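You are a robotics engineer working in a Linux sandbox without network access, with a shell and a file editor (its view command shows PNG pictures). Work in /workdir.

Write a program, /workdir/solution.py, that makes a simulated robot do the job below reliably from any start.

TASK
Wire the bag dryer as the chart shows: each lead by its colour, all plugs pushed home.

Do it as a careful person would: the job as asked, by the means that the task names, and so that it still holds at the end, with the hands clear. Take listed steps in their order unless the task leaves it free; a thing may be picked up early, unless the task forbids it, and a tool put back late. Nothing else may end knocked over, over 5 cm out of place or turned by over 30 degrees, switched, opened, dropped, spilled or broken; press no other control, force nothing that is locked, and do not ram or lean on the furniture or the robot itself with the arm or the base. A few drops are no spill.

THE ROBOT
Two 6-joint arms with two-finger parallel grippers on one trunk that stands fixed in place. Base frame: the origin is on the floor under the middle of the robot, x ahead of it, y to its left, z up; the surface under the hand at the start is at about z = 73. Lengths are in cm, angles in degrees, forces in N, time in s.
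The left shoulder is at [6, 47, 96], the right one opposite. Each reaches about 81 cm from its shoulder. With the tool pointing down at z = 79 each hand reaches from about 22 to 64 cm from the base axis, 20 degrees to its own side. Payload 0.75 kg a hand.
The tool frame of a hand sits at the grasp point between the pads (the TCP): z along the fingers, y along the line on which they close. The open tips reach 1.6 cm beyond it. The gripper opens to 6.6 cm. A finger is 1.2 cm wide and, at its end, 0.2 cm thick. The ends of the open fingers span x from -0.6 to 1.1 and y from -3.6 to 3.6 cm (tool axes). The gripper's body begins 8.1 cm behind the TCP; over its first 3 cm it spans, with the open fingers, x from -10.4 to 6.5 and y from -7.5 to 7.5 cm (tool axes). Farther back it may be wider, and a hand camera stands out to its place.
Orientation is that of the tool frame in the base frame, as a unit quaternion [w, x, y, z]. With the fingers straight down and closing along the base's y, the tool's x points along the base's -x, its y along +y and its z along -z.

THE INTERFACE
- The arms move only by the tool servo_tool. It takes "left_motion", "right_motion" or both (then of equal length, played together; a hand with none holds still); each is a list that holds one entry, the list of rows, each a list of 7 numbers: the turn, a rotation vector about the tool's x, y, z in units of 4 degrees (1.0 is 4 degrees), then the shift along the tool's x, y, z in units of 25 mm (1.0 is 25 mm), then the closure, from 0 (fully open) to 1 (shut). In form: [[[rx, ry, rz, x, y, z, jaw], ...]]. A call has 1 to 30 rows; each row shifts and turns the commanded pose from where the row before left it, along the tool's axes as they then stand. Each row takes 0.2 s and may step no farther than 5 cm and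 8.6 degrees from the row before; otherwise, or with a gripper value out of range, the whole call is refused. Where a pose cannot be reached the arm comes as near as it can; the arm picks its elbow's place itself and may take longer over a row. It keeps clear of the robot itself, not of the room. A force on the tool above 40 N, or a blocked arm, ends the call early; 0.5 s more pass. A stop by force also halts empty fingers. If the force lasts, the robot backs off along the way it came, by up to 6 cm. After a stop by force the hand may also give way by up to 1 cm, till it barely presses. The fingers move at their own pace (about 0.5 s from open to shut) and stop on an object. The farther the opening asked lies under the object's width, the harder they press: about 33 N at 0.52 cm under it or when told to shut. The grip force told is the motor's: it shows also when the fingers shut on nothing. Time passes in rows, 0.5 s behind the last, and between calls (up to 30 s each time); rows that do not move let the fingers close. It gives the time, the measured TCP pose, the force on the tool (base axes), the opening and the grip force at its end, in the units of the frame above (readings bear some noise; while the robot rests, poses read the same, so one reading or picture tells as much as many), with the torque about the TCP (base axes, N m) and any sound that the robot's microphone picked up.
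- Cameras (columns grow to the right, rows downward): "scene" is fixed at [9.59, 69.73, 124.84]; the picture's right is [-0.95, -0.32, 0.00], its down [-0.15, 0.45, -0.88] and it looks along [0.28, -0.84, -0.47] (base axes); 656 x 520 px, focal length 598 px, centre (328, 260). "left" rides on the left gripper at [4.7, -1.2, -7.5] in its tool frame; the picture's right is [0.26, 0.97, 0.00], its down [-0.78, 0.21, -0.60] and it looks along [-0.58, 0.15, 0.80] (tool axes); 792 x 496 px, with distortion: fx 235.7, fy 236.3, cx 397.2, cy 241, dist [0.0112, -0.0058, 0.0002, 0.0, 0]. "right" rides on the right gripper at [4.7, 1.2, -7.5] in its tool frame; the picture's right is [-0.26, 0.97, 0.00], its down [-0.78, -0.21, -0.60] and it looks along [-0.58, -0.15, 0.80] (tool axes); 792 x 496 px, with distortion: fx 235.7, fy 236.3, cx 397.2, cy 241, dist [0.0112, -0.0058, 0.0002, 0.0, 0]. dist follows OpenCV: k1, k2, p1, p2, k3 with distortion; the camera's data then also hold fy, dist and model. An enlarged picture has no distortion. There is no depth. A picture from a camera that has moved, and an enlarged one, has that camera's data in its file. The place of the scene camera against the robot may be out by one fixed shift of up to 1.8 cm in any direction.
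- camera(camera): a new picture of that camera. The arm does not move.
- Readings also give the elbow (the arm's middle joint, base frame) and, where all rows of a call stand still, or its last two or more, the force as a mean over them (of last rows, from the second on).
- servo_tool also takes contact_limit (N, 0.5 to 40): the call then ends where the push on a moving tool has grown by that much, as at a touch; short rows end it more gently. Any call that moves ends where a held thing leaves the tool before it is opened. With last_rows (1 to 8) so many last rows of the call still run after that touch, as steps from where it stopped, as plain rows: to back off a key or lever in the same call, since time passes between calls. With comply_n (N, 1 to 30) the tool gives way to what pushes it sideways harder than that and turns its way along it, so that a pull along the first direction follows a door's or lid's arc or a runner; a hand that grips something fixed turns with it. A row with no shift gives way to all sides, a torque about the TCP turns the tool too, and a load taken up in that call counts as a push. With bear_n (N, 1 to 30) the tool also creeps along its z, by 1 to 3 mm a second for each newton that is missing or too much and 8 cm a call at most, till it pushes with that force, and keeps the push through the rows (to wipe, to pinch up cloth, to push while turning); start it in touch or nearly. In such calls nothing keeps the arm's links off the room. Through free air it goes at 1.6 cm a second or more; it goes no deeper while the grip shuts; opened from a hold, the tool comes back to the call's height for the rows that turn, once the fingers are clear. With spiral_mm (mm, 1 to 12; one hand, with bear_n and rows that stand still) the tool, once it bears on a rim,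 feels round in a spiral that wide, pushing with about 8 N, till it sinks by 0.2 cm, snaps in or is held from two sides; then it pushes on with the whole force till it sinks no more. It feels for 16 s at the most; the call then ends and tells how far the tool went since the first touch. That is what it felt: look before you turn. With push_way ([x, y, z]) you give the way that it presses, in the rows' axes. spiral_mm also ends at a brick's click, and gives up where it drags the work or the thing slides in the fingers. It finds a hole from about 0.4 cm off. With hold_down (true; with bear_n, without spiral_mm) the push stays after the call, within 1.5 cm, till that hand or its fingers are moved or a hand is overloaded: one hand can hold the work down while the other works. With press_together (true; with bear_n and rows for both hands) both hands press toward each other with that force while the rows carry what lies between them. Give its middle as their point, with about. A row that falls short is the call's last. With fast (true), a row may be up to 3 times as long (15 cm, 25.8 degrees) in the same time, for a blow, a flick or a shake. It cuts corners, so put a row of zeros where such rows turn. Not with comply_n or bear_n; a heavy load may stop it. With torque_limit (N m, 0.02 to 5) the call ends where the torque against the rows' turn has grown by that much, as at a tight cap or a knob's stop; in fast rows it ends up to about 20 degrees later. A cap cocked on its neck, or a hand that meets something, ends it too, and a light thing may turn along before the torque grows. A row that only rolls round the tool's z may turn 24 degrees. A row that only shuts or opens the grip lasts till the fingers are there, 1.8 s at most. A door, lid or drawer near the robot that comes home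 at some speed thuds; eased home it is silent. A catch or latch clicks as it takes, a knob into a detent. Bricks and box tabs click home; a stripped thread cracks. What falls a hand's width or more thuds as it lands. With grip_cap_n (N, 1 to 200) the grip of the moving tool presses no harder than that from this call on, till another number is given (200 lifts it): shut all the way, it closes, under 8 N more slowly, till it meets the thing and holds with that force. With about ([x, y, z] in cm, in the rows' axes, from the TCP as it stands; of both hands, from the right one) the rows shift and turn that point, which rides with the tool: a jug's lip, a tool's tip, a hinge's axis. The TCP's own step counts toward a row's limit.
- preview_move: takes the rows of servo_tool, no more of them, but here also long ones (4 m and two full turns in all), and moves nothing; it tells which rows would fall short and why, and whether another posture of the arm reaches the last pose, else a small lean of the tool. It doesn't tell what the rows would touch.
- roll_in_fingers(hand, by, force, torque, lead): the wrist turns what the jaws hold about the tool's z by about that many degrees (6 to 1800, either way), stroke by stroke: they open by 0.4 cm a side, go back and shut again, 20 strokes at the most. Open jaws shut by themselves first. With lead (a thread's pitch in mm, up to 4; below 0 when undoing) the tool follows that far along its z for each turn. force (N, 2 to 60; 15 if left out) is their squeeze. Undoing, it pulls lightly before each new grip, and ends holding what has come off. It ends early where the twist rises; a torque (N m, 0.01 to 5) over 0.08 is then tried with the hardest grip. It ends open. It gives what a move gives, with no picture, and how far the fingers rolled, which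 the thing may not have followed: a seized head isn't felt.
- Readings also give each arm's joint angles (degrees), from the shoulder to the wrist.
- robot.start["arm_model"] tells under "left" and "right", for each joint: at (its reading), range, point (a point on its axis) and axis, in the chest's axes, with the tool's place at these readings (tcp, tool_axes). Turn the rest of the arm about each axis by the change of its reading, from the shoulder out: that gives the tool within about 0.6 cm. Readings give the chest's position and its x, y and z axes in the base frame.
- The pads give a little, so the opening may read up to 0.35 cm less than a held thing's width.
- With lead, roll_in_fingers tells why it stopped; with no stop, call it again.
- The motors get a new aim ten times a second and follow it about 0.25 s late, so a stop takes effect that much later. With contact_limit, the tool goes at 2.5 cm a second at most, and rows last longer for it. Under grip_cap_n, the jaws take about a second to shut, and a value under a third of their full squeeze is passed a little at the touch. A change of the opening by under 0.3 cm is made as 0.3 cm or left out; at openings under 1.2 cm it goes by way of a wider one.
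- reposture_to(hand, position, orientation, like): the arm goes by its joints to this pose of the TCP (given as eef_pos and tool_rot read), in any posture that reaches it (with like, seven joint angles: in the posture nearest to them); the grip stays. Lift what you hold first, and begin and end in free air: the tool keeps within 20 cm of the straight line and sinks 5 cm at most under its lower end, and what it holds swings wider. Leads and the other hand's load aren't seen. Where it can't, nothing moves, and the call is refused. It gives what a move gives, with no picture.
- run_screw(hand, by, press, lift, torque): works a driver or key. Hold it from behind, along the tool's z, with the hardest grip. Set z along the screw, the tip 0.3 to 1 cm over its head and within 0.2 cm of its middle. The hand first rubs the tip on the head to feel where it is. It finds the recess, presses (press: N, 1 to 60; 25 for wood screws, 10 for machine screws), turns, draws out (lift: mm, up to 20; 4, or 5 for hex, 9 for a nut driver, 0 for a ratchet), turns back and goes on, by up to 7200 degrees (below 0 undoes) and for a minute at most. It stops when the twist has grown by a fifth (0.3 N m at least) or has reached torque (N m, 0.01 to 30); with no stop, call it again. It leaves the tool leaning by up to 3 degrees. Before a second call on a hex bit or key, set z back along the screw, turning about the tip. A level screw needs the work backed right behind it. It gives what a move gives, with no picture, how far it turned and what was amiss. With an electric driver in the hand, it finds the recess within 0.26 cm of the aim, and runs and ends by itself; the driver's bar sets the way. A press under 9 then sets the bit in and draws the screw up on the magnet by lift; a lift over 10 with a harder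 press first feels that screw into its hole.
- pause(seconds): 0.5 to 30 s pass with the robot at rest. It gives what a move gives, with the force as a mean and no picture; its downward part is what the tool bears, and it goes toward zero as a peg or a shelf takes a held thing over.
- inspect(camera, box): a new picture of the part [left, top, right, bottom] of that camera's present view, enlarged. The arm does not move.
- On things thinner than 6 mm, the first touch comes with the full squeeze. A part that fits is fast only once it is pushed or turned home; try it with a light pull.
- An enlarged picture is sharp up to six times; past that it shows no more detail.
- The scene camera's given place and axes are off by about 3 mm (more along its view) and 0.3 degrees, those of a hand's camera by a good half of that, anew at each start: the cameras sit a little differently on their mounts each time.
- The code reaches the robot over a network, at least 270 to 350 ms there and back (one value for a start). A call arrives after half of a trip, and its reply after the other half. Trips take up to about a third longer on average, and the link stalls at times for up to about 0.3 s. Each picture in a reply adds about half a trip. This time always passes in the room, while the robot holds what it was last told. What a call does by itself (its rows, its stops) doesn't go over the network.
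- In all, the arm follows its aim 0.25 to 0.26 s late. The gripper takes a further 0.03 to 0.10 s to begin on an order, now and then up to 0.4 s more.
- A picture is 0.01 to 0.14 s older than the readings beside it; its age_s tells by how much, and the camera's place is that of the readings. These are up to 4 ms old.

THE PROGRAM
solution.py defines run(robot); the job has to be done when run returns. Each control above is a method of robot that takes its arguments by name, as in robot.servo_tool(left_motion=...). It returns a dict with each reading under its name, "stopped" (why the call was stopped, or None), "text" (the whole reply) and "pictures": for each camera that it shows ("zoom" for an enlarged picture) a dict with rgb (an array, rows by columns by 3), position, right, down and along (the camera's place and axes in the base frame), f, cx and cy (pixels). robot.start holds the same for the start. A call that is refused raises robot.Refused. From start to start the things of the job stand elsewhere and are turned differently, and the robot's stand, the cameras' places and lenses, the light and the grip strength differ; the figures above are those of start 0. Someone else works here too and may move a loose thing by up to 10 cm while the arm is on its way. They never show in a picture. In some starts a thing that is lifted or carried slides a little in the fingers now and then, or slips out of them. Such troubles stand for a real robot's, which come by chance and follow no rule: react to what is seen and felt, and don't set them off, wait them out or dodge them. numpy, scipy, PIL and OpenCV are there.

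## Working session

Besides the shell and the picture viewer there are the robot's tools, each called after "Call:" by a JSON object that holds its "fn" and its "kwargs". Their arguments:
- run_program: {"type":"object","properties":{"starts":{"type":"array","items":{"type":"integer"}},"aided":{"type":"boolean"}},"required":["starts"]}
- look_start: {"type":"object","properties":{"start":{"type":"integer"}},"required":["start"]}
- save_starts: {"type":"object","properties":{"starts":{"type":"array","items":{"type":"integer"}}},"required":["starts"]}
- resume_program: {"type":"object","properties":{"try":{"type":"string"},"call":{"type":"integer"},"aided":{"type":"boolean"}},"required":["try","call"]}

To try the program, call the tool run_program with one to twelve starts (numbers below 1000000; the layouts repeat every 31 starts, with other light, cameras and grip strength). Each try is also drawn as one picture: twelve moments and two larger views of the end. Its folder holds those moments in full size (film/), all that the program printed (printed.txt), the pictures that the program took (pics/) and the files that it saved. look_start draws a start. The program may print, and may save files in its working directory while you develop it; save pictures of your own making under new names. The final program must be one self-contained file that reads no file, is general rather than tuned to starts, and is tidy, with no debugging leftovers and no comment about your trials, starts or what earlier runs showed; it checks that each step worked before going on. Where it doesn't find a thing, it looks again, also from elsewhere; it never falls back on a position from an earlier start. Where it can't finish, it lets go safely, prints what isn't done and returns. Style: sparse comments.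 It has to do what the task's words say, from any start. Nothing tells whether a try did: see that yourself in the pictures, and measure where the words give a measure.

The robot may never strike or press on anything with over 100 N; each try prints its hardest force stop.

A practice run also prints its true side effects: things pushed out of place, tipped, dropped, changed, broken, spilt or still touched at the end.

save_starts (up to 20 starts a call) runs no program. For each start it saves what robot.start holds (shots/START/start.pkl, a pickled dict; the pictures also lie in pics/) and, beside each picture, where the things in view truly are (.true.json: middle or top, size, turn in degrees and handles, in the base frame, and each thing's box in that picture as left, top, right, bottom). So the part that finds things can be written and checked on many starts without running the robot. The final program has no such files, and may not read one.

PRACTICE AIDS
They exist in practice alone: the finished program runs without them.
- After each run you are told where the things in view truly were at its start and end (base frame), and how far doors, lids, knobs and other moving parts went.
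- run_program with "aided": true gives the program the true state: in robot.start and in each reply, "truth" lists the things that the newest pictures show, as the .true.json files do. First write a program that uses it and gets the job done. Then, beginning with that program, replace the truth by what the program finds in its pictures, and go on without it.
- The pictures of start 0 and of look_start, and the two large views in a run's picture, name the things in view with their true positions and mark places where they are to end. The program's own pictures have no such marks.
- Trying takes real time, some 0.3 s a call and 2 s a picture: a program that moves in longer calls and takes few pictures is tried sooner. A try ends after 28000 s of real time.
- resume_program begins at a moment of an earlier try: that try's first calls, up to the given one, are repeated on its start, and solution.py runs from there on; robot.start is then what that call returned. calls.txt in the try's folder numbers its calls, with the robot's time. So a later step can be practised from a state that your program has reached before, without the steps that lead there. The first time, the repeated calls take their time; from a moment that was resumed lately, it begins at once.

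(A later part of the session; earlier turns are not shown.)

```bash
cd /workdir/dev && ls && cat p0_head.py p1_geo.py p2_panels.py
```

```text
D.pkl
ba.pkl
ba.py
ba2.py
ba3.pkl
ba3.py
base0.py
build.sh
core.py
d_log.py
geo.py
k_joint.py
labels.pkl
layouts.py
lg.py
m0.png
m1.png
m2.png
m3.png
mksheet.py
mktpl.py
mktpl2.py
mont.py
old
p0_head.py
p1_geo.py
p2_panels.py
p3_plugs.py
p4_arms.py
p5_job.py
p9_sheet.py
plot.py
ref_blower.png
ref_counter.png
ref_plate.png
ref_timer.png
ref_warmer.png
replay.py
t1.py
t10.py
t11.py
t12.py
t13.py
t14.py
t15.py
t16.py
t17.py
t18.py
t2.py
t3.py
t4.py
t5.py
t6.py
t7.py
t8.py
t9.py
views.pkl
vis.py
x1.py
x2.py
x3.py
x4.py
x5.py
x6.py
x7.py
"""Wires the bag dryer as its chart shows.

Lengths are in cm. The bench frame has its origin at the foot of the timer's front panel, x into the
units, y to the left and z up. The arms' readings are too coarse for the sockets, so each hand camera
finds its own place from the print on the front panels, and the plugs are measured in the same pictures.
"""
import base64
from collections import Counter
from functools import lru_cache
from itertools import product

import cv2
import numpy as np
from numpy.linalg import inv, norm
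from scipy.optimize import least_squares
from scipy.spatial.transform import Rotation


# ---------------------------------------------------------------- geometry

def frame(turn=np.eye(3), place=(0, 0, 0)):
    pose = np.eye(4)
    pose[:3, :3], pose[:3, 3] = turn, place
    return pose


def shift(x=0.0, y=0.0, z=0.0):
    return frame(place=(x, y, z))


def turned(yaw=0.0, pitch=0.0, roll=0.0):
    """A turn in degrees; a positive pitch raises the x axis."""
    return frame(Rotation.from_euler('ZYX', [yaw, -pitch, roll], degrees=True).as_matrix())


def angles(pose):
    return Rotation.from_matrix(pose[:3, :3]).as_euler('ZYX', degrees=True) * [1, -1, 1]


def twist(six):
    return frame(Rotation.from_rotvec(six[:3]).as_matrix(), six[3:])


def rotvec(turn):
    return Rotation.from_matrix(turn[:3, :3]).as_rotvec()


def carry(pose, points):
    return np.asarray(points, float) @ pose[:3, :3].T + pose[:3, 3]


class Picture:
    """A camera picture; `read` is the camera's pose by the arm's readings."""

    def __init__(self, shot):
        self.rgb = np.ascontiguousarray(shot['rgb'])
        self.grey = cv2.cvtColor(self.rgb, cv2.COLOR_RGB2GRAY).astype(np.float32)
        self.size = np.array(self.grey.shape[::-1])
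        self.focal = np.array([shot['f'], shot.get('fy', shot['f'])])
        self.centre = np.array([shot['cx'], shot['cy']]) - 0.5
        self.k1, self.k2 = shot.get('dist', (0, 0))[:2]
        axes = np.column_stack([shot['right'], shot['down'], shot['along']])
        self.read = frame(Rotation.from_matrix(axes).as_matrix(), shot['position'])

    def bulge(self, flat):
        r2 = np.minimum((flat ** 2).sum(-1, keepdims=True), 5)
        return 1 + self.k1 * r2 + self.k2 * r2 ** 2

    def pixels(self, points):
        flat = points[..., :2] / np.maximum(points[..., 2:], 1e-3)
        return flat * self.bulge(flat) * self.focal + self.centre

    def rays(self, pixels):
        flat = seen = (np.asarray(pixels, float) - self.centre) / self.focal
        for _ in range(4):
            flat = seen / self.bulge(flat)
        return np.concatenate([flat, np.ones_like(flat[..., :1])], -1)

    def shows(self, pixels):
        return ((pixels >= 0) & (pixels <= self.size - 1)).all(-1)

    def sample(self, image, pixels):
        pixels = pixels.astype(np.float32)
        return cv2.remap(image, pixels[..., 0], pixels[..., 1], cv2.INTER_LINEAR)


# ---------------------------------------------------------------- the front panels

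SOCKET_Z = 4.0
# name: (y of the middle, grey of the paint, grey of the print, half length of the name)
UNITS = {'paste warmer': (28.43, 82, 205, 4.5), 'bag counter': (15.77, 145, 35, 4.2),
         'timer': (0.0, 190, 35, 4.4), 'drying plate': (-17.48, 48, 200, 4.4), 'blower': (-30.97, 66, 170, 3.0)}
# name: (unit, y from the unit's middle, radius of the bore)
SOCKETS = {'1': ('timer', 6, 0.325), '2': ('timer', 2, 0.225), '3': ('timer', -2, 0.325), '4': ('timer', -6, 0.325),
           'paste warmer': ('paste warmer', 0, 0.325), 'bag counter': ('bag counter', 0, 0.225),
           'drying plate': ('drying plate', 0, 0.325), 'blower': ('blower', 0, 0.325)}
GRAIN, PANEL_Y, PANEL_Z = 0.02, 8.0, 7.4


def socket_pose(name):
    unit, y, _ = SOCKETS[name]
    return shift(0, UNITS[unit][0] + y, SOCKET_Z)


@lru_cache(None)
def panel_art(unit):
    """The unit's panel as seen from the front, and its landmarks as (y, z, half width, half height)."""
    sheet = cv2.imdecode(np.frombuffer(base64.b64decode(LETTERING), np.uint8), cv2.IMREAD_GRAYSCALE) / 255
    _, paint, ink, half = UNITS[unit]
    art = np.full((round(PANEL_Z / GRAIN), round(2 * PANEL_Y / GRAIN)), paint, np.float32)

    def stamp(letters, y, top):
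        row, col = round((PANEL_Z - top) / GRAIN), round((PANEL_Y - y) / GRAIN) - letters.shape[1] // 2
        art[row:row + letters.shape[0], col:col + letters.shape[1]] += letters * (ink - paint)

    line = 55 * list(UNITS).index(unit)
    stamp(sheet[line:line + 55], 0, 1.8)
    marks = [(y, 1.2, 0.72, 0.56) for y in np.linspace(0.6 - half, half - 0.6, round(1.8 * half))]
    rows, cols = np.indices(art.shape) + 0.5
    for name, (owner, y, bore) in SOCKETS.items():
        if owner != unit:
            continue
        if unit == 'timer':
            stamp(sheet[330:, 60 * int(name) - 60:60 * int(name)], y, 6.5)
            marks.append((y, 5.8, 0.64, 0.72))
        else:
            stamp(sheet[275:330, 130:260] if unit == 'bag counter' else sheet[275:330, :130], 0, 6.4)
            marks += [(0.6, 5.84, 0.72, 0.56), (-0.7, 5.84, 0.64, 0.56)]
        radius = np.hypot(PANEL_Y - cols * GRAIN - y, PANEL_Z - rows * GRAIN - SOCKET_Z)
        art += np.clip((bore + 0.07 - radius) / GRAIN + 0.5, 0, 1) * (150 - paint)
        art += np.clip((bore - radius) / GRAIN + 0.5, 0, 1) * (35 - 150)
        marks.append((y, SOCKET_Z, bore + 0.2, bore + 0.2))
    return art, marks


def panel_grid(y, z, half_y, half_z, step):
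    ys = y - step * np.arange(-round(half_y / step), round(half_y / step) + 1)
    zs = z - step * np.arange(-round(half_z / step), round(half_z / step) + 1)
    return np.stack(np.broadcast_arrays(0.0, ys[None, :], zs[:, None]), -1)


@lru_cache(None)
def art_patch(unit, mark, step, blur_y, blur_z):
    art = cv2.GaussianBlur(panel_art(unit)[0], (0, 0), sigmaX=blur_y / GRAIN, sigmaY=blur_z / GRAIN)
    grid = panel_grid(*mark, step)
    cols, rows = (PANEL_Y - grid[..., 1]) / GRAIN - 0.5, (PANEL_Z - grid[..., 2]) / GRAIN - 0.5
    return cv2.remap(art, cols.astype(np.float32), rows.astype(np.float32), cv2.INTER_LINEAR)


def best_match(image, patch):
    """The correlation at the best place of the patch, and that place's offset from the image's middle."""
    score = cv2.matchTemplate(image, patch, cv2.TM_CCOEFF_NORMED)
    row, col = np.unravel_index(score.argmax(), score.shape)
    if not (0 < row < score.shape[0] - 1 and 0 < col < score.shape[1] - 1):
        return 0.0, np.zeros(2)
    fine = [(a - c) / (2 * (a - 2 * b + c) - 1e-9)
            for a, b, c in (score[row, col - 1:col + 2], score[row - 1:row + 2, col])]
    return float(score[row, col]), np.array([col, row]) + fine - (np.array(score.shape[::-1]) - 1) / 2


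def spot_landmarks(picture, camera, reach, least):
    """Rows of (bench point, ray, its error) for the landmarks found within `reach` of where they are due."""
    found = []
    for unit, (middle, *_) in UNITS.items():
        to_camera = inv(camera) @ shift(y=middle)
        for mark in panel_art(unit)[1]:
            y, z, half_y, half_z = mark
            corners = carry(to_camera, [(0, y + a * half_y, z + b * half_z) for a in (-1, 1) for b in (-1, 1)])
            px = picture.pixels(corners)
            if corners[:, 2].min() < 2 or not picture.shows(px).all():
                continue
            pixel = np.array([2 * half_y / norm(px[2] - px[0]), 2 * half_z / norm(px[1] - px[0])])
            if pixel.max() > 0.25:
                continue
            step = 0.02 if pixel.min() < 0.04 and reach < 0.5 else 0.04
            blur = 0.015 * 1.5 ** np.maximum(0, np.round(np.log(0.65 * pixel / 0.015) / np.log(1.5)))
            patch = art_patch(unit, mark, step, *blur)
            grid = panel_grid(y, z, half_y + reach, half_z + reach, step)
            score, off = best_match(picture.sample(picture.grey, picture.pixels(carry(to_camera, grid))), patch)
            if score > least:
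                seen = carry(to_camera, (0, y - off[0] * step, z - off[1] * step))
                error = np.hypot(0.25 / picture.focal[0], 0.008 / seen[2])
                found.append([0, middle + y, z, *(seen[:2] / seen[2]), error])
    return found


def fit_camera(found, camera, prior, slack, tolerance):
    """The camera pose that fits the landmarks, held loosely to the prior; also the inliers and the pose's spread."""
    found = np.array(found)
    sigma = np.repeat([np.radians(slack[0]), slack[1]], 3)

    def misses(pose):
        seen = carry(inv(pose), found[:, :3])
        return (seen[:, :2] / seen[:, 2:] - found[:, 3:5]) / found[:, 5:]

    def residuals(six, weights):
        pose = camera @ twist(six)
        off = inv(prior) @ pose
        return np.r_[(misses(pose) * weights[:, None]).ravel(), np.r_[rotvec(off), off[:3, 3]] / sigma]

    six = np.zeros(6)
    for scale in (*np.geomspace(tolerance, 2, 5), 2):
        weights = 1 / (1 + (norm(misses(camera @ twist(six)), axis=1) / scale) ** 2)
        now = residuals(six, weights)
        slope = np.column_stack([(residuals(six + 1e-5 * e, weights) - now) / 1e-5 for e in np.eye(6)])
        six = six - np.linalg.lstsq(slope, now, rcond=None)[0]
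    pose = camera @ twist(six)
    spread = np.sqrt(np.diag(inv(slope.T @ slope)))
    return pose, found[norm(misses(pose), axis=1) < 3], (np.degrees(norm(spread[:3])), norm(spread[3:]))


def agreeing(found, camera):
    """The camera turned by the offset on which most landmarks agree."""
    found = np.array(found)
    due = carry(inv(camera), found[:, :3])
    due /= norm(due, axis=1, keepdims=True)
    seen = np.column_stack([found[:, 3:5], np.ones(len(found))])
    turns = np.cross(seen / norm(seen, axis=1, keepdims=True), due)
    close = norm(turns[:, None] - turns[None], axis=2) < 0.015
    return camera @ twist(np.r_[turns[close[close.sum(1).argmax()]].mean(0), 0, 0, 0])


def locate(pictures, prior, reach=1.2, slack=(2.0, 0.7)):
    """The camera's pose in the bench frame as (pose, inliers, spread), or None."""
    camera, fix = prior, None
    for radius, least, tolerance in ((reach, 0.7, 20), (0.4, 0.8, 8), (0.16, 0.86, 3)):
        found = [row for picture in pictures for row in spot_landmarks(picture, camera, radius, least)]
        if len(found) < 4:
            return None
        fix = fit_camera(found, camera if fix else agreeing(found, camera), prior, slack, tolerance)
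        camera = fix[0]
    return fix if len(fix[1]) >= 4 else None


def search_panels(pictures, guess):
    """Like locate, where the row of units may be far from the guess."""
    step, hits = 0.1, []
    for picture in pictures:
        for depth in (-3, 0, 3, 6):
            for roll in (-6, -3, 0, 3, 6):
                plane = shift(depth, guess[1, 3], 2) @ turned(roll=roll)
                grid = carry(inv(guess) @ plane, panel_grid(0, 0, 36, 7, step))
                image = picture.sample(picture.grey, picture.pixels(grid))
                image += np.indices(image.shape).sum(0) % 2 * np.float32(4)
                for unit, (middle, _, _, half) in UNITS.items():
                    score, off = best_match(image, art_patch(unit, (0, 1.3, half + 0.3, 0.8), step, 0.08, 0.1))
                    origin = plane @ shift(0, -off[0] * step - middle, -off[1] * step - 1.3)
                    hits.append((score, inv(origin) @ guess))
    best = None
    for _, camera in sorted(hits, key=lambda hit: -hit[0])[:6]:
        fix = locate(pictures, camera, 0.8, (6.0, 4.0))
        fix = fix and locate(pictures, fix[0], 0.8, (6.0, 4.0))
        if fix and (best is None or len(fix[1]) > len(best[1])):
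            best = fix
        if best and len(best[1]) >= 24:
            break
    return best if best and len(best[1]) >= 12 else None
```

```bash
cd /workdir/dev && cat p3_plugs.py
```

```text
# ---------------------------------------------------------------- the plugs

# A plug's frame lies in the middle of its body's front face, x along the pin.
LENGTH, WIDTH, HEIGHT, EDGE, SLEEVE = 2.8, 1.3, 1.2, 0.265, 1.0
LYING_Z = 0.47
PIN = {'red': 1.0, 'white': 1.4, 'yellow': 1.0, 'blue': 1.0}
# weights on log red, green and blue that set each colour off against the bench and the fingers
TINT = {'red': (1, -1, 0), 'white': (-0.5, 0, 1.5), 'yellow': (0.5, 0.5, -0.8), 'blue': (-0.7, 0, 0.8)}
CIRCLE = np.array([(np.cos(a), np.sin(a)) for a in np.linspace(0, 2 * np.pi, 24, endpoint=False)])


def tint(rgb, colour):
    return np.log(rgb + np.float32(8)) @ np.float32(TINT[colour])


def plug_hulls(picture, pose):
    """The outlines of body, sleeve and cord, each as points of the plug's frame and as pixels."""
    corners = np.array([(x, y, z) for x in (-EDGE, EDGE - LENGTH) for y in (EDGE - WIDTH / 2, WIDTH / 2 - EDGE)
                        for z in (EDGE - HEIGHT / 2, HEIGHT / 2 - EDGE)])
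    sight = corners - inv(pose)[:3, 3]
    across = np.cross(sight, pose[1, :3])
    axes = np.stack([across, np.cross(sight, across)], 1)
    body = corners[:, None] + EDGE * CIRCLE @ (axes / norm(axes, axis=2, keepdims=True))

    def cone(*rings):
        return np.vstack([np.insert(radius * CIRCLE, 0, x, axis=1) for x, radius in rings])

    hulls = []
    for points in (body.reshape(-1, 3), cone((-LENGTH, 0.42), (-LENGTH - SLEEVE, 0.275)),
                   cone((-LENGTH - SLEEVE, 0.25), (-LENGTH - SLEEVE - 1, 0.35))):
        pixels = picture.pixels(carry(pose, points)).astype(np.float32)
        order = cv2.convexHull(pixels, returnPoints=False)[:, 0]
        hulls.append((points[order], pixels[order]))
    return hulls


def plug_outline(picture, pose, count=110):
    """Points along the plug's silhouette, with their pixels and outward normals."""
    hulls, found = plug_hulls(picture, pose), []
    gap = cv2.arcLength(hulls[0][1], True) / count
    for part, (points, pixels) in enumerate(hulls[:2]):
        sides = np.roll(pixels, -1, 0) - pixels
        ends = np.r_[0, np.cumsum(norm(sides, axis=1))]
        for along in np.arange(0, ends[-1], gap):
            i = np.searchsorted(ends, along, 'right') - 1
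            point = points[i] + (points[(i + 1) % len(points)] - points[i]) * (along - ends[i]) / norm(sides[i])
            found.append((*point, sides[i, 1] / norm(sides[i]), -sides[i, 0] / norm(sides[i]), part))
    found = np.array(found)
    pixels = picture.pixels(carry(pose, found[:, :3]))
    bare = [picture.shows(pixel) and all(cv2.pointPolygonTest(hull[1], tuple(pixel), True) < -gap
                                         for other, hull in enumerate(hulls) if other != part)
            for pixel, part in zip(pixels, found[:, 5])]
    return found[bare, :3], pixels[bare], found[bare, 3:5]


def find_edges(picture, colour, pixels, normals, reach, scale):
    """How far along each normal the colour ends, and how clearly; `scale` is the pixels to a cm."""
    span = int(np.clip(scale / 30, 1.5, 4) + 0.5)
    steps = np.arange(-reach - span - 1, reach + span + 2)
    line = pixels[:, None] + normals[:, None] * steps[:, None]
    aside = normals[:, None, ::-1] * (1, -1) * span / 2
    rgb = np.mean([picture.sample(picture.rgb, line + k * aside) for k in (-1, 0, 1)], 0, dtype=np.float32)
    tints = tint(rgb, colour)
    drop = np.clip(tints[:, :-2 * span] - tints[:, 2 * span:], 0, 0.7)
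    slope = norm((rgb[:, :-2] - rgb[:, 2:]) * (0.55, 0.77, 0.33), axis=2)
    slope = slope[:, span - 1:slope.shape[1] - span + 1]
    score = drop * np.sqrt(slope) * np.exp(-0.5 * (steps[span:-span] / reach) ** 2)
    rows, best = np.arange(len(score)), score[:, 1:-1].argmax(1) + 1
    a, b, c = (slope[rows, best + k] for k in (-1, 0, 1))
    fine = np.clip((c - a) / np.maximum(2 * (2 * b - a - c), 1e-3), -1, 1)
    return steps[span:-span][best] + fine, np.clip(drop[rows, best] / 0.35, 0, 1) * np.clip(b / 10, 0, 1)


def fit_plug(picture, colour, prior, slack, reach):
    """The plug's pose in the camera's frame, and the share of its outline that the picture bears out.

    `slack` is how far it may be from the prior, as roll, pitch, yaw (degrees) and x, y, z; `reach` is in cm.
    """
    pose, sigma = prior, np.r_[np.radians(slack[:3]), slack[3:]]
    six, scale = np.zeros(6), picture.focal[0] / max(prior[2, 3], 3)
    noise = np.hypot(0.35, 0.006 * scale)
    for radius in np.geomspace(max(reach * scale, 4 * noise), max(2, 4 * noise), 6):
        points, pixels, normals = plug_outline(picture, pose)
        if len(points) < 40:
            return pose, 0.0
        offsets, clear = find_edges(picture, colour, pixels, normals, round(radius), scale)
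        edges = pixels + normals * offsets[:, None]

        def misses(six):
            return ((picture.pixels(carry(prior @ twist(six), points)) - edges) * normals).sum(1)

        now = misses(six)
        slope = np.column_stack([(misses(six + 1e-4 * e) - now) / 1e-4 for e in np.eye(6)])
        step = np.zeros(6)
        for width in np.geomspace(radius / 2, max(noise, radius / 6), 4):
            weights = clear / (1 + ((now + slope @ step) / width) ** 2) / (3 * noise) ** 2
            step = -np.linalg.solve(slope.T * weights @ slope + np.diag(sigma ** -2),
                                    slope.T * weights @ now + six / sigma ** 2)
        six = six + step
        pose = prior @ twist(six)
    return pose, float(np.mean(clear * (abs(now + slope @ step) < 2.5 * noise)))


def colour_masks(rgb, valid):
    """Where each lead's colour shows, judged against the bench that fills most of the valid part."""
    lit = rgb[valid & (rgb[..., 0] > 60)]
    bench = np.median(lit, 0) if len(lit) else np.full(3, 100)
    over = {colour: tint(rgb, colour) - tint(bench, colour) for colour in TINT}
    masks = {'red': over['red'] > 0.5, 'white': (over['white'] > 0.5) & (over['blue'] < 0.8),
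             'yellow': over['yellow'] > 0.55, 'blue': over['blue'] > 0.8}
    return masks


class Overview:
    """The bench in front of the units as seen from above, with each lead's colour picked out."""
    STEP, FAR, LEFT = 0.1, 0.5, 50.0

    def __init__(self, picture, camera):
        self.picture, self.camera = picture, camera
        rows, cols = np.indices((360, 1020))
        seen = carry(inv(camera), self.place(rows, cols))
        pixels = picture.pixels(seen)
        self.valid = picture.shows(pixels) & (seen[..., 2] > 3) & (norm(seen, axis=2) < 45)
        rgb = picture.sample(cv2.GaussianBlur(picture.rgb, (0, 0), 0.6), pixels)
        self.masks = {colour: mask & self.valid for colour, mask in colour_masks(rgb, self.valid).items()}

    def place(self, rows, cols):
        return np.stack(np.broadcast_arrays(self.FAR - rows * self.STEP, self.LEFT - cols * self.STEP, 0.6), -1)

    def at(self, mask, points):
        cells = np.round(((self.FAR, self.LEFT) - points[..., :2]) / self.STEP).astype(int)
        cells = np.clip(cells, 0, np.array(mask.shape) - 1)
        return mask[cells[..., 0], cells[..., 1]]

    def room(self, colour):
        """How far each place is from the leads of other colours."""
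        others = np.any([mask for other, mask in self.masks.items() if other != colour], 0)
        _, labels, stats, _ = cv2.connectedComponentsWithStats(others.astype(np.uint8))
        others &= (stats[:, 2:4].max(1) * self.STEP > 2.5)[labels]
        return cv2.distanceTransform((~others).astype(np.uint8), cv2.DIST_L2, 5) * self.STEP

    def plugs(self, colour):
        """The poses of the plugs of this colour that lie on the bench, the clearest first."""
        mask = self.masks[colour]
        room = cv2.distanceTransform(np.pad(mask, 1).astype(np.uint8), cv2.DIST_L2, 5)[1:-1, 1:-1] * self.STEP
        _, _, stats, middles = cv2.connectedComponentsWithStats((room > 0.42).astype(np.uint8))
        areas = stats[:, cv2.CC_STAT_AREA] * self.STEP ** 2
        headings = np.arange(0, 360, 5)
        ways = np.column_stack([np.cos(np.radians(headings)), np.sin(np.radians(headings)), 0 * headings])
        found = []
        for blob in [i for i in np.argsort(abs(areas - 2)) if 0.25 < areas[i] < 9][:6]:
            middle = self.place(*middles[blob][::-1])
            behind, ahead = (self.at(mask, middle + ways[:, None] * np.arange(*span, 0.1)[:, None]).mean(1)
                             for span in ((-3.4, 1.0), (2.6, 3.6)))
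            score = np.convolve(np.tile(behind - 0.5 * ahead, 3), (1, 2, 3, 2, 1), 'same')[72:144]
            fits = []
            for heading in headings[score.argmax()] + np.array([0, -25, 25, 180]):
                guess = shift(*middle[:2], LYING_Z) @ turned(heading) @ shift(1.5)
                pose, share = fit_plug(self.picture, colour, inv(self.camera) @ guess, (4, 4, 20, 1, 0.7, 0.25), 0.7)
                fits.append((share, self.camera @ pose))
                if share > 0.85:
                    break
            found.append(max(fits, key=lambda fit: fit[0]))
        return [pose for share, pose in sorted(found, key=lambda fit: -fit[0]) if share > 0.55]
```

```bash
cd /workdir/dev && cat p4_arms.py
```

```text
# ---------------------------------------------------------------- the arms

FINGERS_DOWN = frame(np.diag([-1.0, 1.0, -1.0]))
FULL_OPENING = 6.6
# per joint: how far it trails its aim through friction, and its stiffness in N cm a radian
SLACK = np.radians([0.18, 0.8, 0.25, 0.1, 0.1, 0.0])
STIFFNESS = np.degrees([112, 500, 450, 130, 300, 100])
WAIST_TORQUE = 600


def tool_pose(x, y, z, yaw=0.0, pitch=0.0):
    return shift(x, y, z) @ turned(yaw, pitch) @ FINGERS_DOWN


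def distance(a, b):
    """How far two poses lie apart, in cm and in degrees."""
    return norm(a[:3, 3] - b[:3, 3]), np.degrees(norm(rotvec(inv(a) @ b)))


class Arm:
    """The kinematics of one arm in the base frame; joints are in radians."""

    def __init__(self, start, side):
        model = start['arm_model'][side]
        self.used = [i for i, axis in enumerate(model['axis']) if norm(axis) > 0.5]
        chest = frame(Rotation.from_matrix(np.array(start['chest axes']).T).as_matrix(), start['chest position'])
        axes = np.array(model['axis'])[self.used] @ chest[:3, :3].T
        self.axes = axes / norm(axes, axis=1, keepdims=True)
        self.points = carry(chest, np.array(model['point'])[self.used])
        self.tool = chest @ frame(Rotation.from_matrix(np.array(model['tool_axes']).T).as_matrix(), model['tcp'])
        self.limits = np.radians(model['range'])[self.used]
        self.tool, self.axes, self.points = self.chain(-np.radians(model['at'])[self.used])

    def chain(self, joints):
        """The tool's pose, and each joint's axis and a point on it."""
        pose, axes, points = np.eye(4), [], []
        turns = Rotation.from_rotvec(self.axes * joints[:, None]).as_matrix()
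        for axis, point, turn in zip(self.axes, self.points, turns):
            axes.append(pose[:3, :3] @ axis)
            points.append(carry(pose, point))
            pose = pose @ frame(turn, point - turn @ point)
        return pose @ self.tool, np.array(axes), np.array(points)

    def pose(self, joints):
        return self.chain(joints)[0]

    def jacobian(self, joints, point=(0, 0, 0)):
        """Turn and shift of a point of the tool for each joint."""
        pose, axes, points = self.chain(joints)
        return np.vstack([axes.T, np.cross(axes, carry(pose, point) - points).T])

    def bring(self, joints, point, place):
        """The joints with the first three changed so that a point of the tool comes to this place."""
        joints = joints.copy()
        for _ in range(25):
            miss = place - carry(self.pose(joints), point)
            if norm(miss) < 0.002:
                return joints
            slope = self.jacobian(joints, point)[3:, :3]
            step = np.linalg.solve(slope.T @ slope + 0.3 * np.eye(3), slope.T @ miss)
            joints[:3] += step / max(1, abs(step).max() / 0.4)
        return None

    def solve(self, goal, bend):
        """The joints for this pose with the wrist bent this way (1 or -1), or None out of reach."""
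        wrist = carry(inv(self.tool), self.points[4])
        joints = self.bring(np.radians([40, 20, 90, 0, 0, 0]), wrist, carry(goal, wrist))
        if joints is None:
            return None
        basis = np.column_stack([self.axes[3], self.axes[4], np.cross(self.axes[3], self.axes[4])])
        rest = basis.T @ self.tool[:3, :3] @ self.pose(joints)[:3, :3].T @ goal[:3, :3] @ self.tool[:3, :3].T @ basis
        roll, pitch = np.arctan2(bend * rest[1, 0], -bend * rest[2, 0]), bend * np.arccos(np.clip(rest[0, 0], -1, 1))
        spin = np.arctan2(bend * rest[0, 1], bend * rest[0, 2]) * np.sign(self.axes[3] @ self.axes[5])
        return np.r_[joints[:3], roll, pitch, spin]

    def strain(self, joints):
        """A cost for postures near a joint's limit, a stretched elbow or a straight wrist."""
        if joints is None:
            return np.inf
        margin = np.degrees(np.minimum(joints - self.limits[:, 0], self.limits[:, 1] - joints))
        margin = np.r_[margin / (10, 10, 10, 40, 10, 25), np.degrees([joints[2] - 0.25, abs(joints[4])]) / (45, 18)]
        return np.inf if margin.min() < 0.15 else np.sum((1 / np.minimum(margin, 1) - 1) ** 2)


class Calibration:
    """Kalman filter for where the bench stands, and how far each arm is from its readings.

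    Per arm: six joint offsets, six sags under the hand's weight, and the camera's turn and shift on its mount.
    """
    ARM = {'left': slice(4, 22), 'right': slice(22, 40)}

    def __init__(self):
        arm = np.r_[[0.05] * 6, [0.015] * 6, [0.004] * 3, [0.15] * 3]
        self.values = np.r_[50.0, 0.0, 73.0, 0.0, np.zeros(36)]
        self.covariance = np.diag(np.r_[10, 20, 1, 8, arm, arm] ** 2)

    def bench(self):
        return shift(*self.values[:3]) @ turned(self.values[3])

    def update(self, predict, camera, spread):
        """Fits the values to a camera pose that was seen, unless that is far from the predicted one."""
        def miss(values):
            self.values = values
            off = inv(camera) @ predict()
            return np.r_[rotvec(off), off[:3, 3]]

        noise = np.diag(np.repeat([np.radians(np.hypot(spread[0], 0.25)), np.hypot(spread[1], 0.07)], 3) ** 2)
        values = before = self.values
        for _ in range(3):
            now = miss(values)
            slope = np.column_stack([(miss(values + 1e-5 * e) - now) / 1e-5 for e in np.eye(len(values))])
            surprise = slope @ (values - before) - now
            weight = inv(slope @ self.covariance @ slope.T + noise)
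            gain = self.covariance @ slope.T @ weight
            values = before + gain @ surprise
        taken = surprise @ weight @ surprise < 40
        self.values = values if taken else before
        if taken:
            self.covariance = self.covariance - gain @ slope @ self.covariance
        return taken


class Hand:
    """One arm with its gripper and camera. Poses are true ones, in the bench frame."""

    def __init__(self, robot, side, calibration):
        self.robot, self.side, self.calibration = robot, side, calibration
        self.sign = 1 if side == 'left' else -1
        self.arm = Arm(robot.start, side)
        self.lens = Picture(robot.start['pictures'][side])
        self.opening, self.fixes, self.clicks = FULL_OPENING, 0, 0
        self.take(robot.start)
        self.mount = inv(self.arm.pose(self.joints)) @ self.lens.read
        self.aim, self.bias, self.trim = self.joints, np.zeros(6), np.eye(4)

    def reading(self, name):
        return self.state[f'{self.side}_{name}']

    def take(self, state):
        """Takes in a reply; the tool's pose sharpens the rounded joint angles."""
        self.state = state
        self.clicks += 'snap' in state['text'] or 'click' in state['text']
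        joints = np.radians(self.reading('joint angles'))[self.arm.used]
        pose = self.arm.pose(joints)
        turn = Rotation.from_quat(np.roll(self.reading('tool_rot'), -1)).as_matrix() @ pose[:3, :3].T
        weights = np.repeat([0.6, 0.08], 3)
        slope = np.vstack([self.arm.jacobian(joints) * weights[:, None], np.eye(6)])
        miss = np.r_[np.r_[rotvec(turn), self.reading('eef_pos') - pose[:3, 3]] * weights, np.zeros(6)]
        self.joints = joints + np.linalg.lstsq(slope, miss, rcond=None)[0]

    def offsets(self, joints):
        values = self.calibration.values[Calibration.ARM[self.side]]
        return values[:6] - values[6:12] * self.arm.jacobian(joints)[5] / 40

    def pose(self, joints=None):
        joints = self.joints if joints is None else joints
        return self.trim @ inv(self.calibration.bench()) @ self.arm.pose(joints + self.offsets(joints))

    def camera_in_tool(self):
        return self.mount @ twist(self.calibration.values[Calibration.ARM[self.side]][12:])

    def camera(self):
        return self.pose() @ self.camera_in_tool()

    def solve(self, goal, bend=None):
        """The joint readings at which the tool has this pose, or None."""
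        bend = bend or np.sign(self.joints[4] + self.offsets(self.joints)[4])
        joints = self.arm.solve(self.calibration.bench() @ inv(self.trim) @ goal, bend)
        return None if joints is None else joints - self.offsets(joints - self.offsets(joints))

    def nearby(self, goal, point=(0, 0, 0)):
        """Joints close to the present ones that bring a point of the tool exactly, and its turn nearly, to the goal."""
        joints, weights = self.joints, np.repeat([12.0, 10.0], 3)
        turn = self.calibration.bench()[:3, :3]
        for _ in range(4):
            pose = self.pose(joints)
            miss = np.r_[turn @ rotvec(goal @ inv(pose)), turn @ (carry(goal, point) - carry(pose, point))]
            slope = self.arm.jacobian(joints + self.offsets(joints), point) * weights[:, None]
            joints = joints + np.linalg.solve(slope.T @ slope + np.eye(6), slope.T @ (miss * weights) + self.joints - joints)
        return joints

    def force(self):
        """The force on the tool, roughly."""
        return self.calibration.bench()[:3, :3].T @ self.reading('force')

    def send(self, aims, rest=0, pace=3.0, **options):
        """Moves the joints' aim through these postures, the tool's on straight lines; tells why it was stopped."""
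        closure = min(1.0, max(0.0, 1 - self.opening / FULL_OPENING))
        poses = [self.arm.pose(self.aim)]
        for aim in aims:
            start, end = poses[-1], self.arm.pose(aim)
            far, turn = distance(start, end)
            count = int(np.ceil(max(far / pace, turn / 5, abs(aim - self.aim).max() / 0.12, 1)))
            for share in np.arange(1, count + 1) / count:
                joints = self.aim + (aim - self.aim) * share
                straight = self.arm.bring(joints, (0, 0, 0), start[:3, 3] + (end[:3, 3] - start[:3, 3]) * share)
                poses.append(self.arm.pose(joints if straight is None else straight))
            self.aim = aim
        rows = []
        for start, end in zip(poses, poses[1:] + poses[-1:] * rest):
            parts = int(np.ceil(max(np.array(distance(start, end)) / (4.5, 8)) + 1e-9))
            step, turn = (inv(start) @ end)[:3, 3] / parts, rotvec(inv(start) @ end) / parts
            rows += [[*np.degrees(turn) / 4, *step @ Rotation.from_rotvec(turn * i).as_matrix() / 2.5, closure]
                     for i in range(parts)]
        for first in range(0, len(rows), 30):
            motion = [[[float(value) for value in row] for row in rows[first:first + 30]]]
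            self.take(self.robot.servo_tool(**{f'{self.side}_motion': motion}, **options))
            if self.state['stopped']:
                self.aim = self.joints + self.bias
                break
        return self.state['stopped']

    def lead(self, start, goal):
        """The aim that takes the joints from start to goal in spite of their friction."""
        return goal + self.bias + SLACK * np.clip((goal - start) / np.radians(0.12), -1, 1)

    def drive(self, *postures, **options):
        """Moves through postures in free air, and learns from the last how the joints trail their aim."""
        starts = (self.joints, *postures)
        stopped = self.send([self.lead(start, goal) for start, goal in zip(starts, postures)], **options)
        if distance(self.arm.pose(self.aim), self.arm.pose(self.joints))[0] > 3.5:
            self.aim = self.joints + self.bias
        elif not stopped:
            self.bias += np.clip(0.6 * (postures[-1] - self.joints), -0.006, 0.006)
        return stopped

    def settle(self, goal, point=(0, 0, 0), within=(0.15, 0.15, 0.15), tries=6, **options):
        """Small moves till a point of the tool is this close to where the goal has it."""
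        for attempt in range(tries + 1):
            miss = carry(goal, point) - carry(self.pose(), point)
            if (abs(miss) < within).all() and distance(goal, self.pose())[1] < 3:
                return True
            if attempt == tries or self.drive(self.nearby(goal, point), **options):
                return False

    def press(self, goal, point, force):
        """Pushes a point of the tool along the bench's x with this force, while it keeps the goal's y, z and turn."""
        here = shift(carry(self.pose(), point)[0] - carry(goal, point)[0]) @ goal
        joints, deeper = self.nearby(here, point), self.nearby(shift(0.25 if force else 0) @ here, point)
        levers = self.arm.jacobian(self.joints + self.offsets(self.joints), point)[3:].T @ self.calibration.bench()[:3, :3]
        # The soft waist may be wound up only so far; beyond that the socket has to bear a push from the side.
        waist = levers[0, 0] * force
        aside = (np.clip(waist, -WAIST_TORQUE, WAIST_TORQUE) - waist) / levers[0, 1]
        load = levers @ (force, aside, 0) / STIFFNESS
        return self.send([self.lead(self.joints, deeper) - deeper + joints + load], rest=2, pace=0.7)

    def reposture(self, joints):
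        pose = self.arm.pose(joints)
        like = np.zeros(7)
        like[self.arm.used] = np.degrees(joints)
        self.take(self.robot.reposture_to(
            hand=self.side, position=pose[:3, 3].tolist(), like=like.tolist(),
            orientation=np.roll(Rotation.from_matrix(pose[:3, :3]).as_quat(), 1).tolist()))
        self.aim = joints

    def grip(self, opening):
        self.opening = opening
        self.send([], rest=4)
        return self.reading('grip_width')

    def look(self):
        return Picture(self.robot.camera(camera=self.side)['pictures'][self.side])

    def zoom(self, point, times):
        """An enlarged picture around a point of the bench frame."""
        half = self.lens.size / times / 2
        middle = np.clip(self.lens.pixels(carry(inv(self.camera()), point)), half, self.lens.size - half)
        box = [int(value) for value in (*(middle - half), *(middle + half))]
        return Picture(self.robot.inspect(camera=self.side, box=box)['pictures']['zoom'])

    def fix(self, *pictures):
        """Takes the hand's bearings from the panels in these pictures; tells whether that worked."""
        found = locate(pictures, self.camera()) if self.fixes else search_panels(pictures, self.camera())
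        if not found or len(found[1]) < 8:
            return False
        trim, self.trim = self.trim, np.eye(4)
        if not self.calibration.update(self.camera, found[0], found[2]):
            self.trim = trim
            return False
        self.trim = found[0] @ inv(self.camera())
        self.fixes += 1
        return True
```

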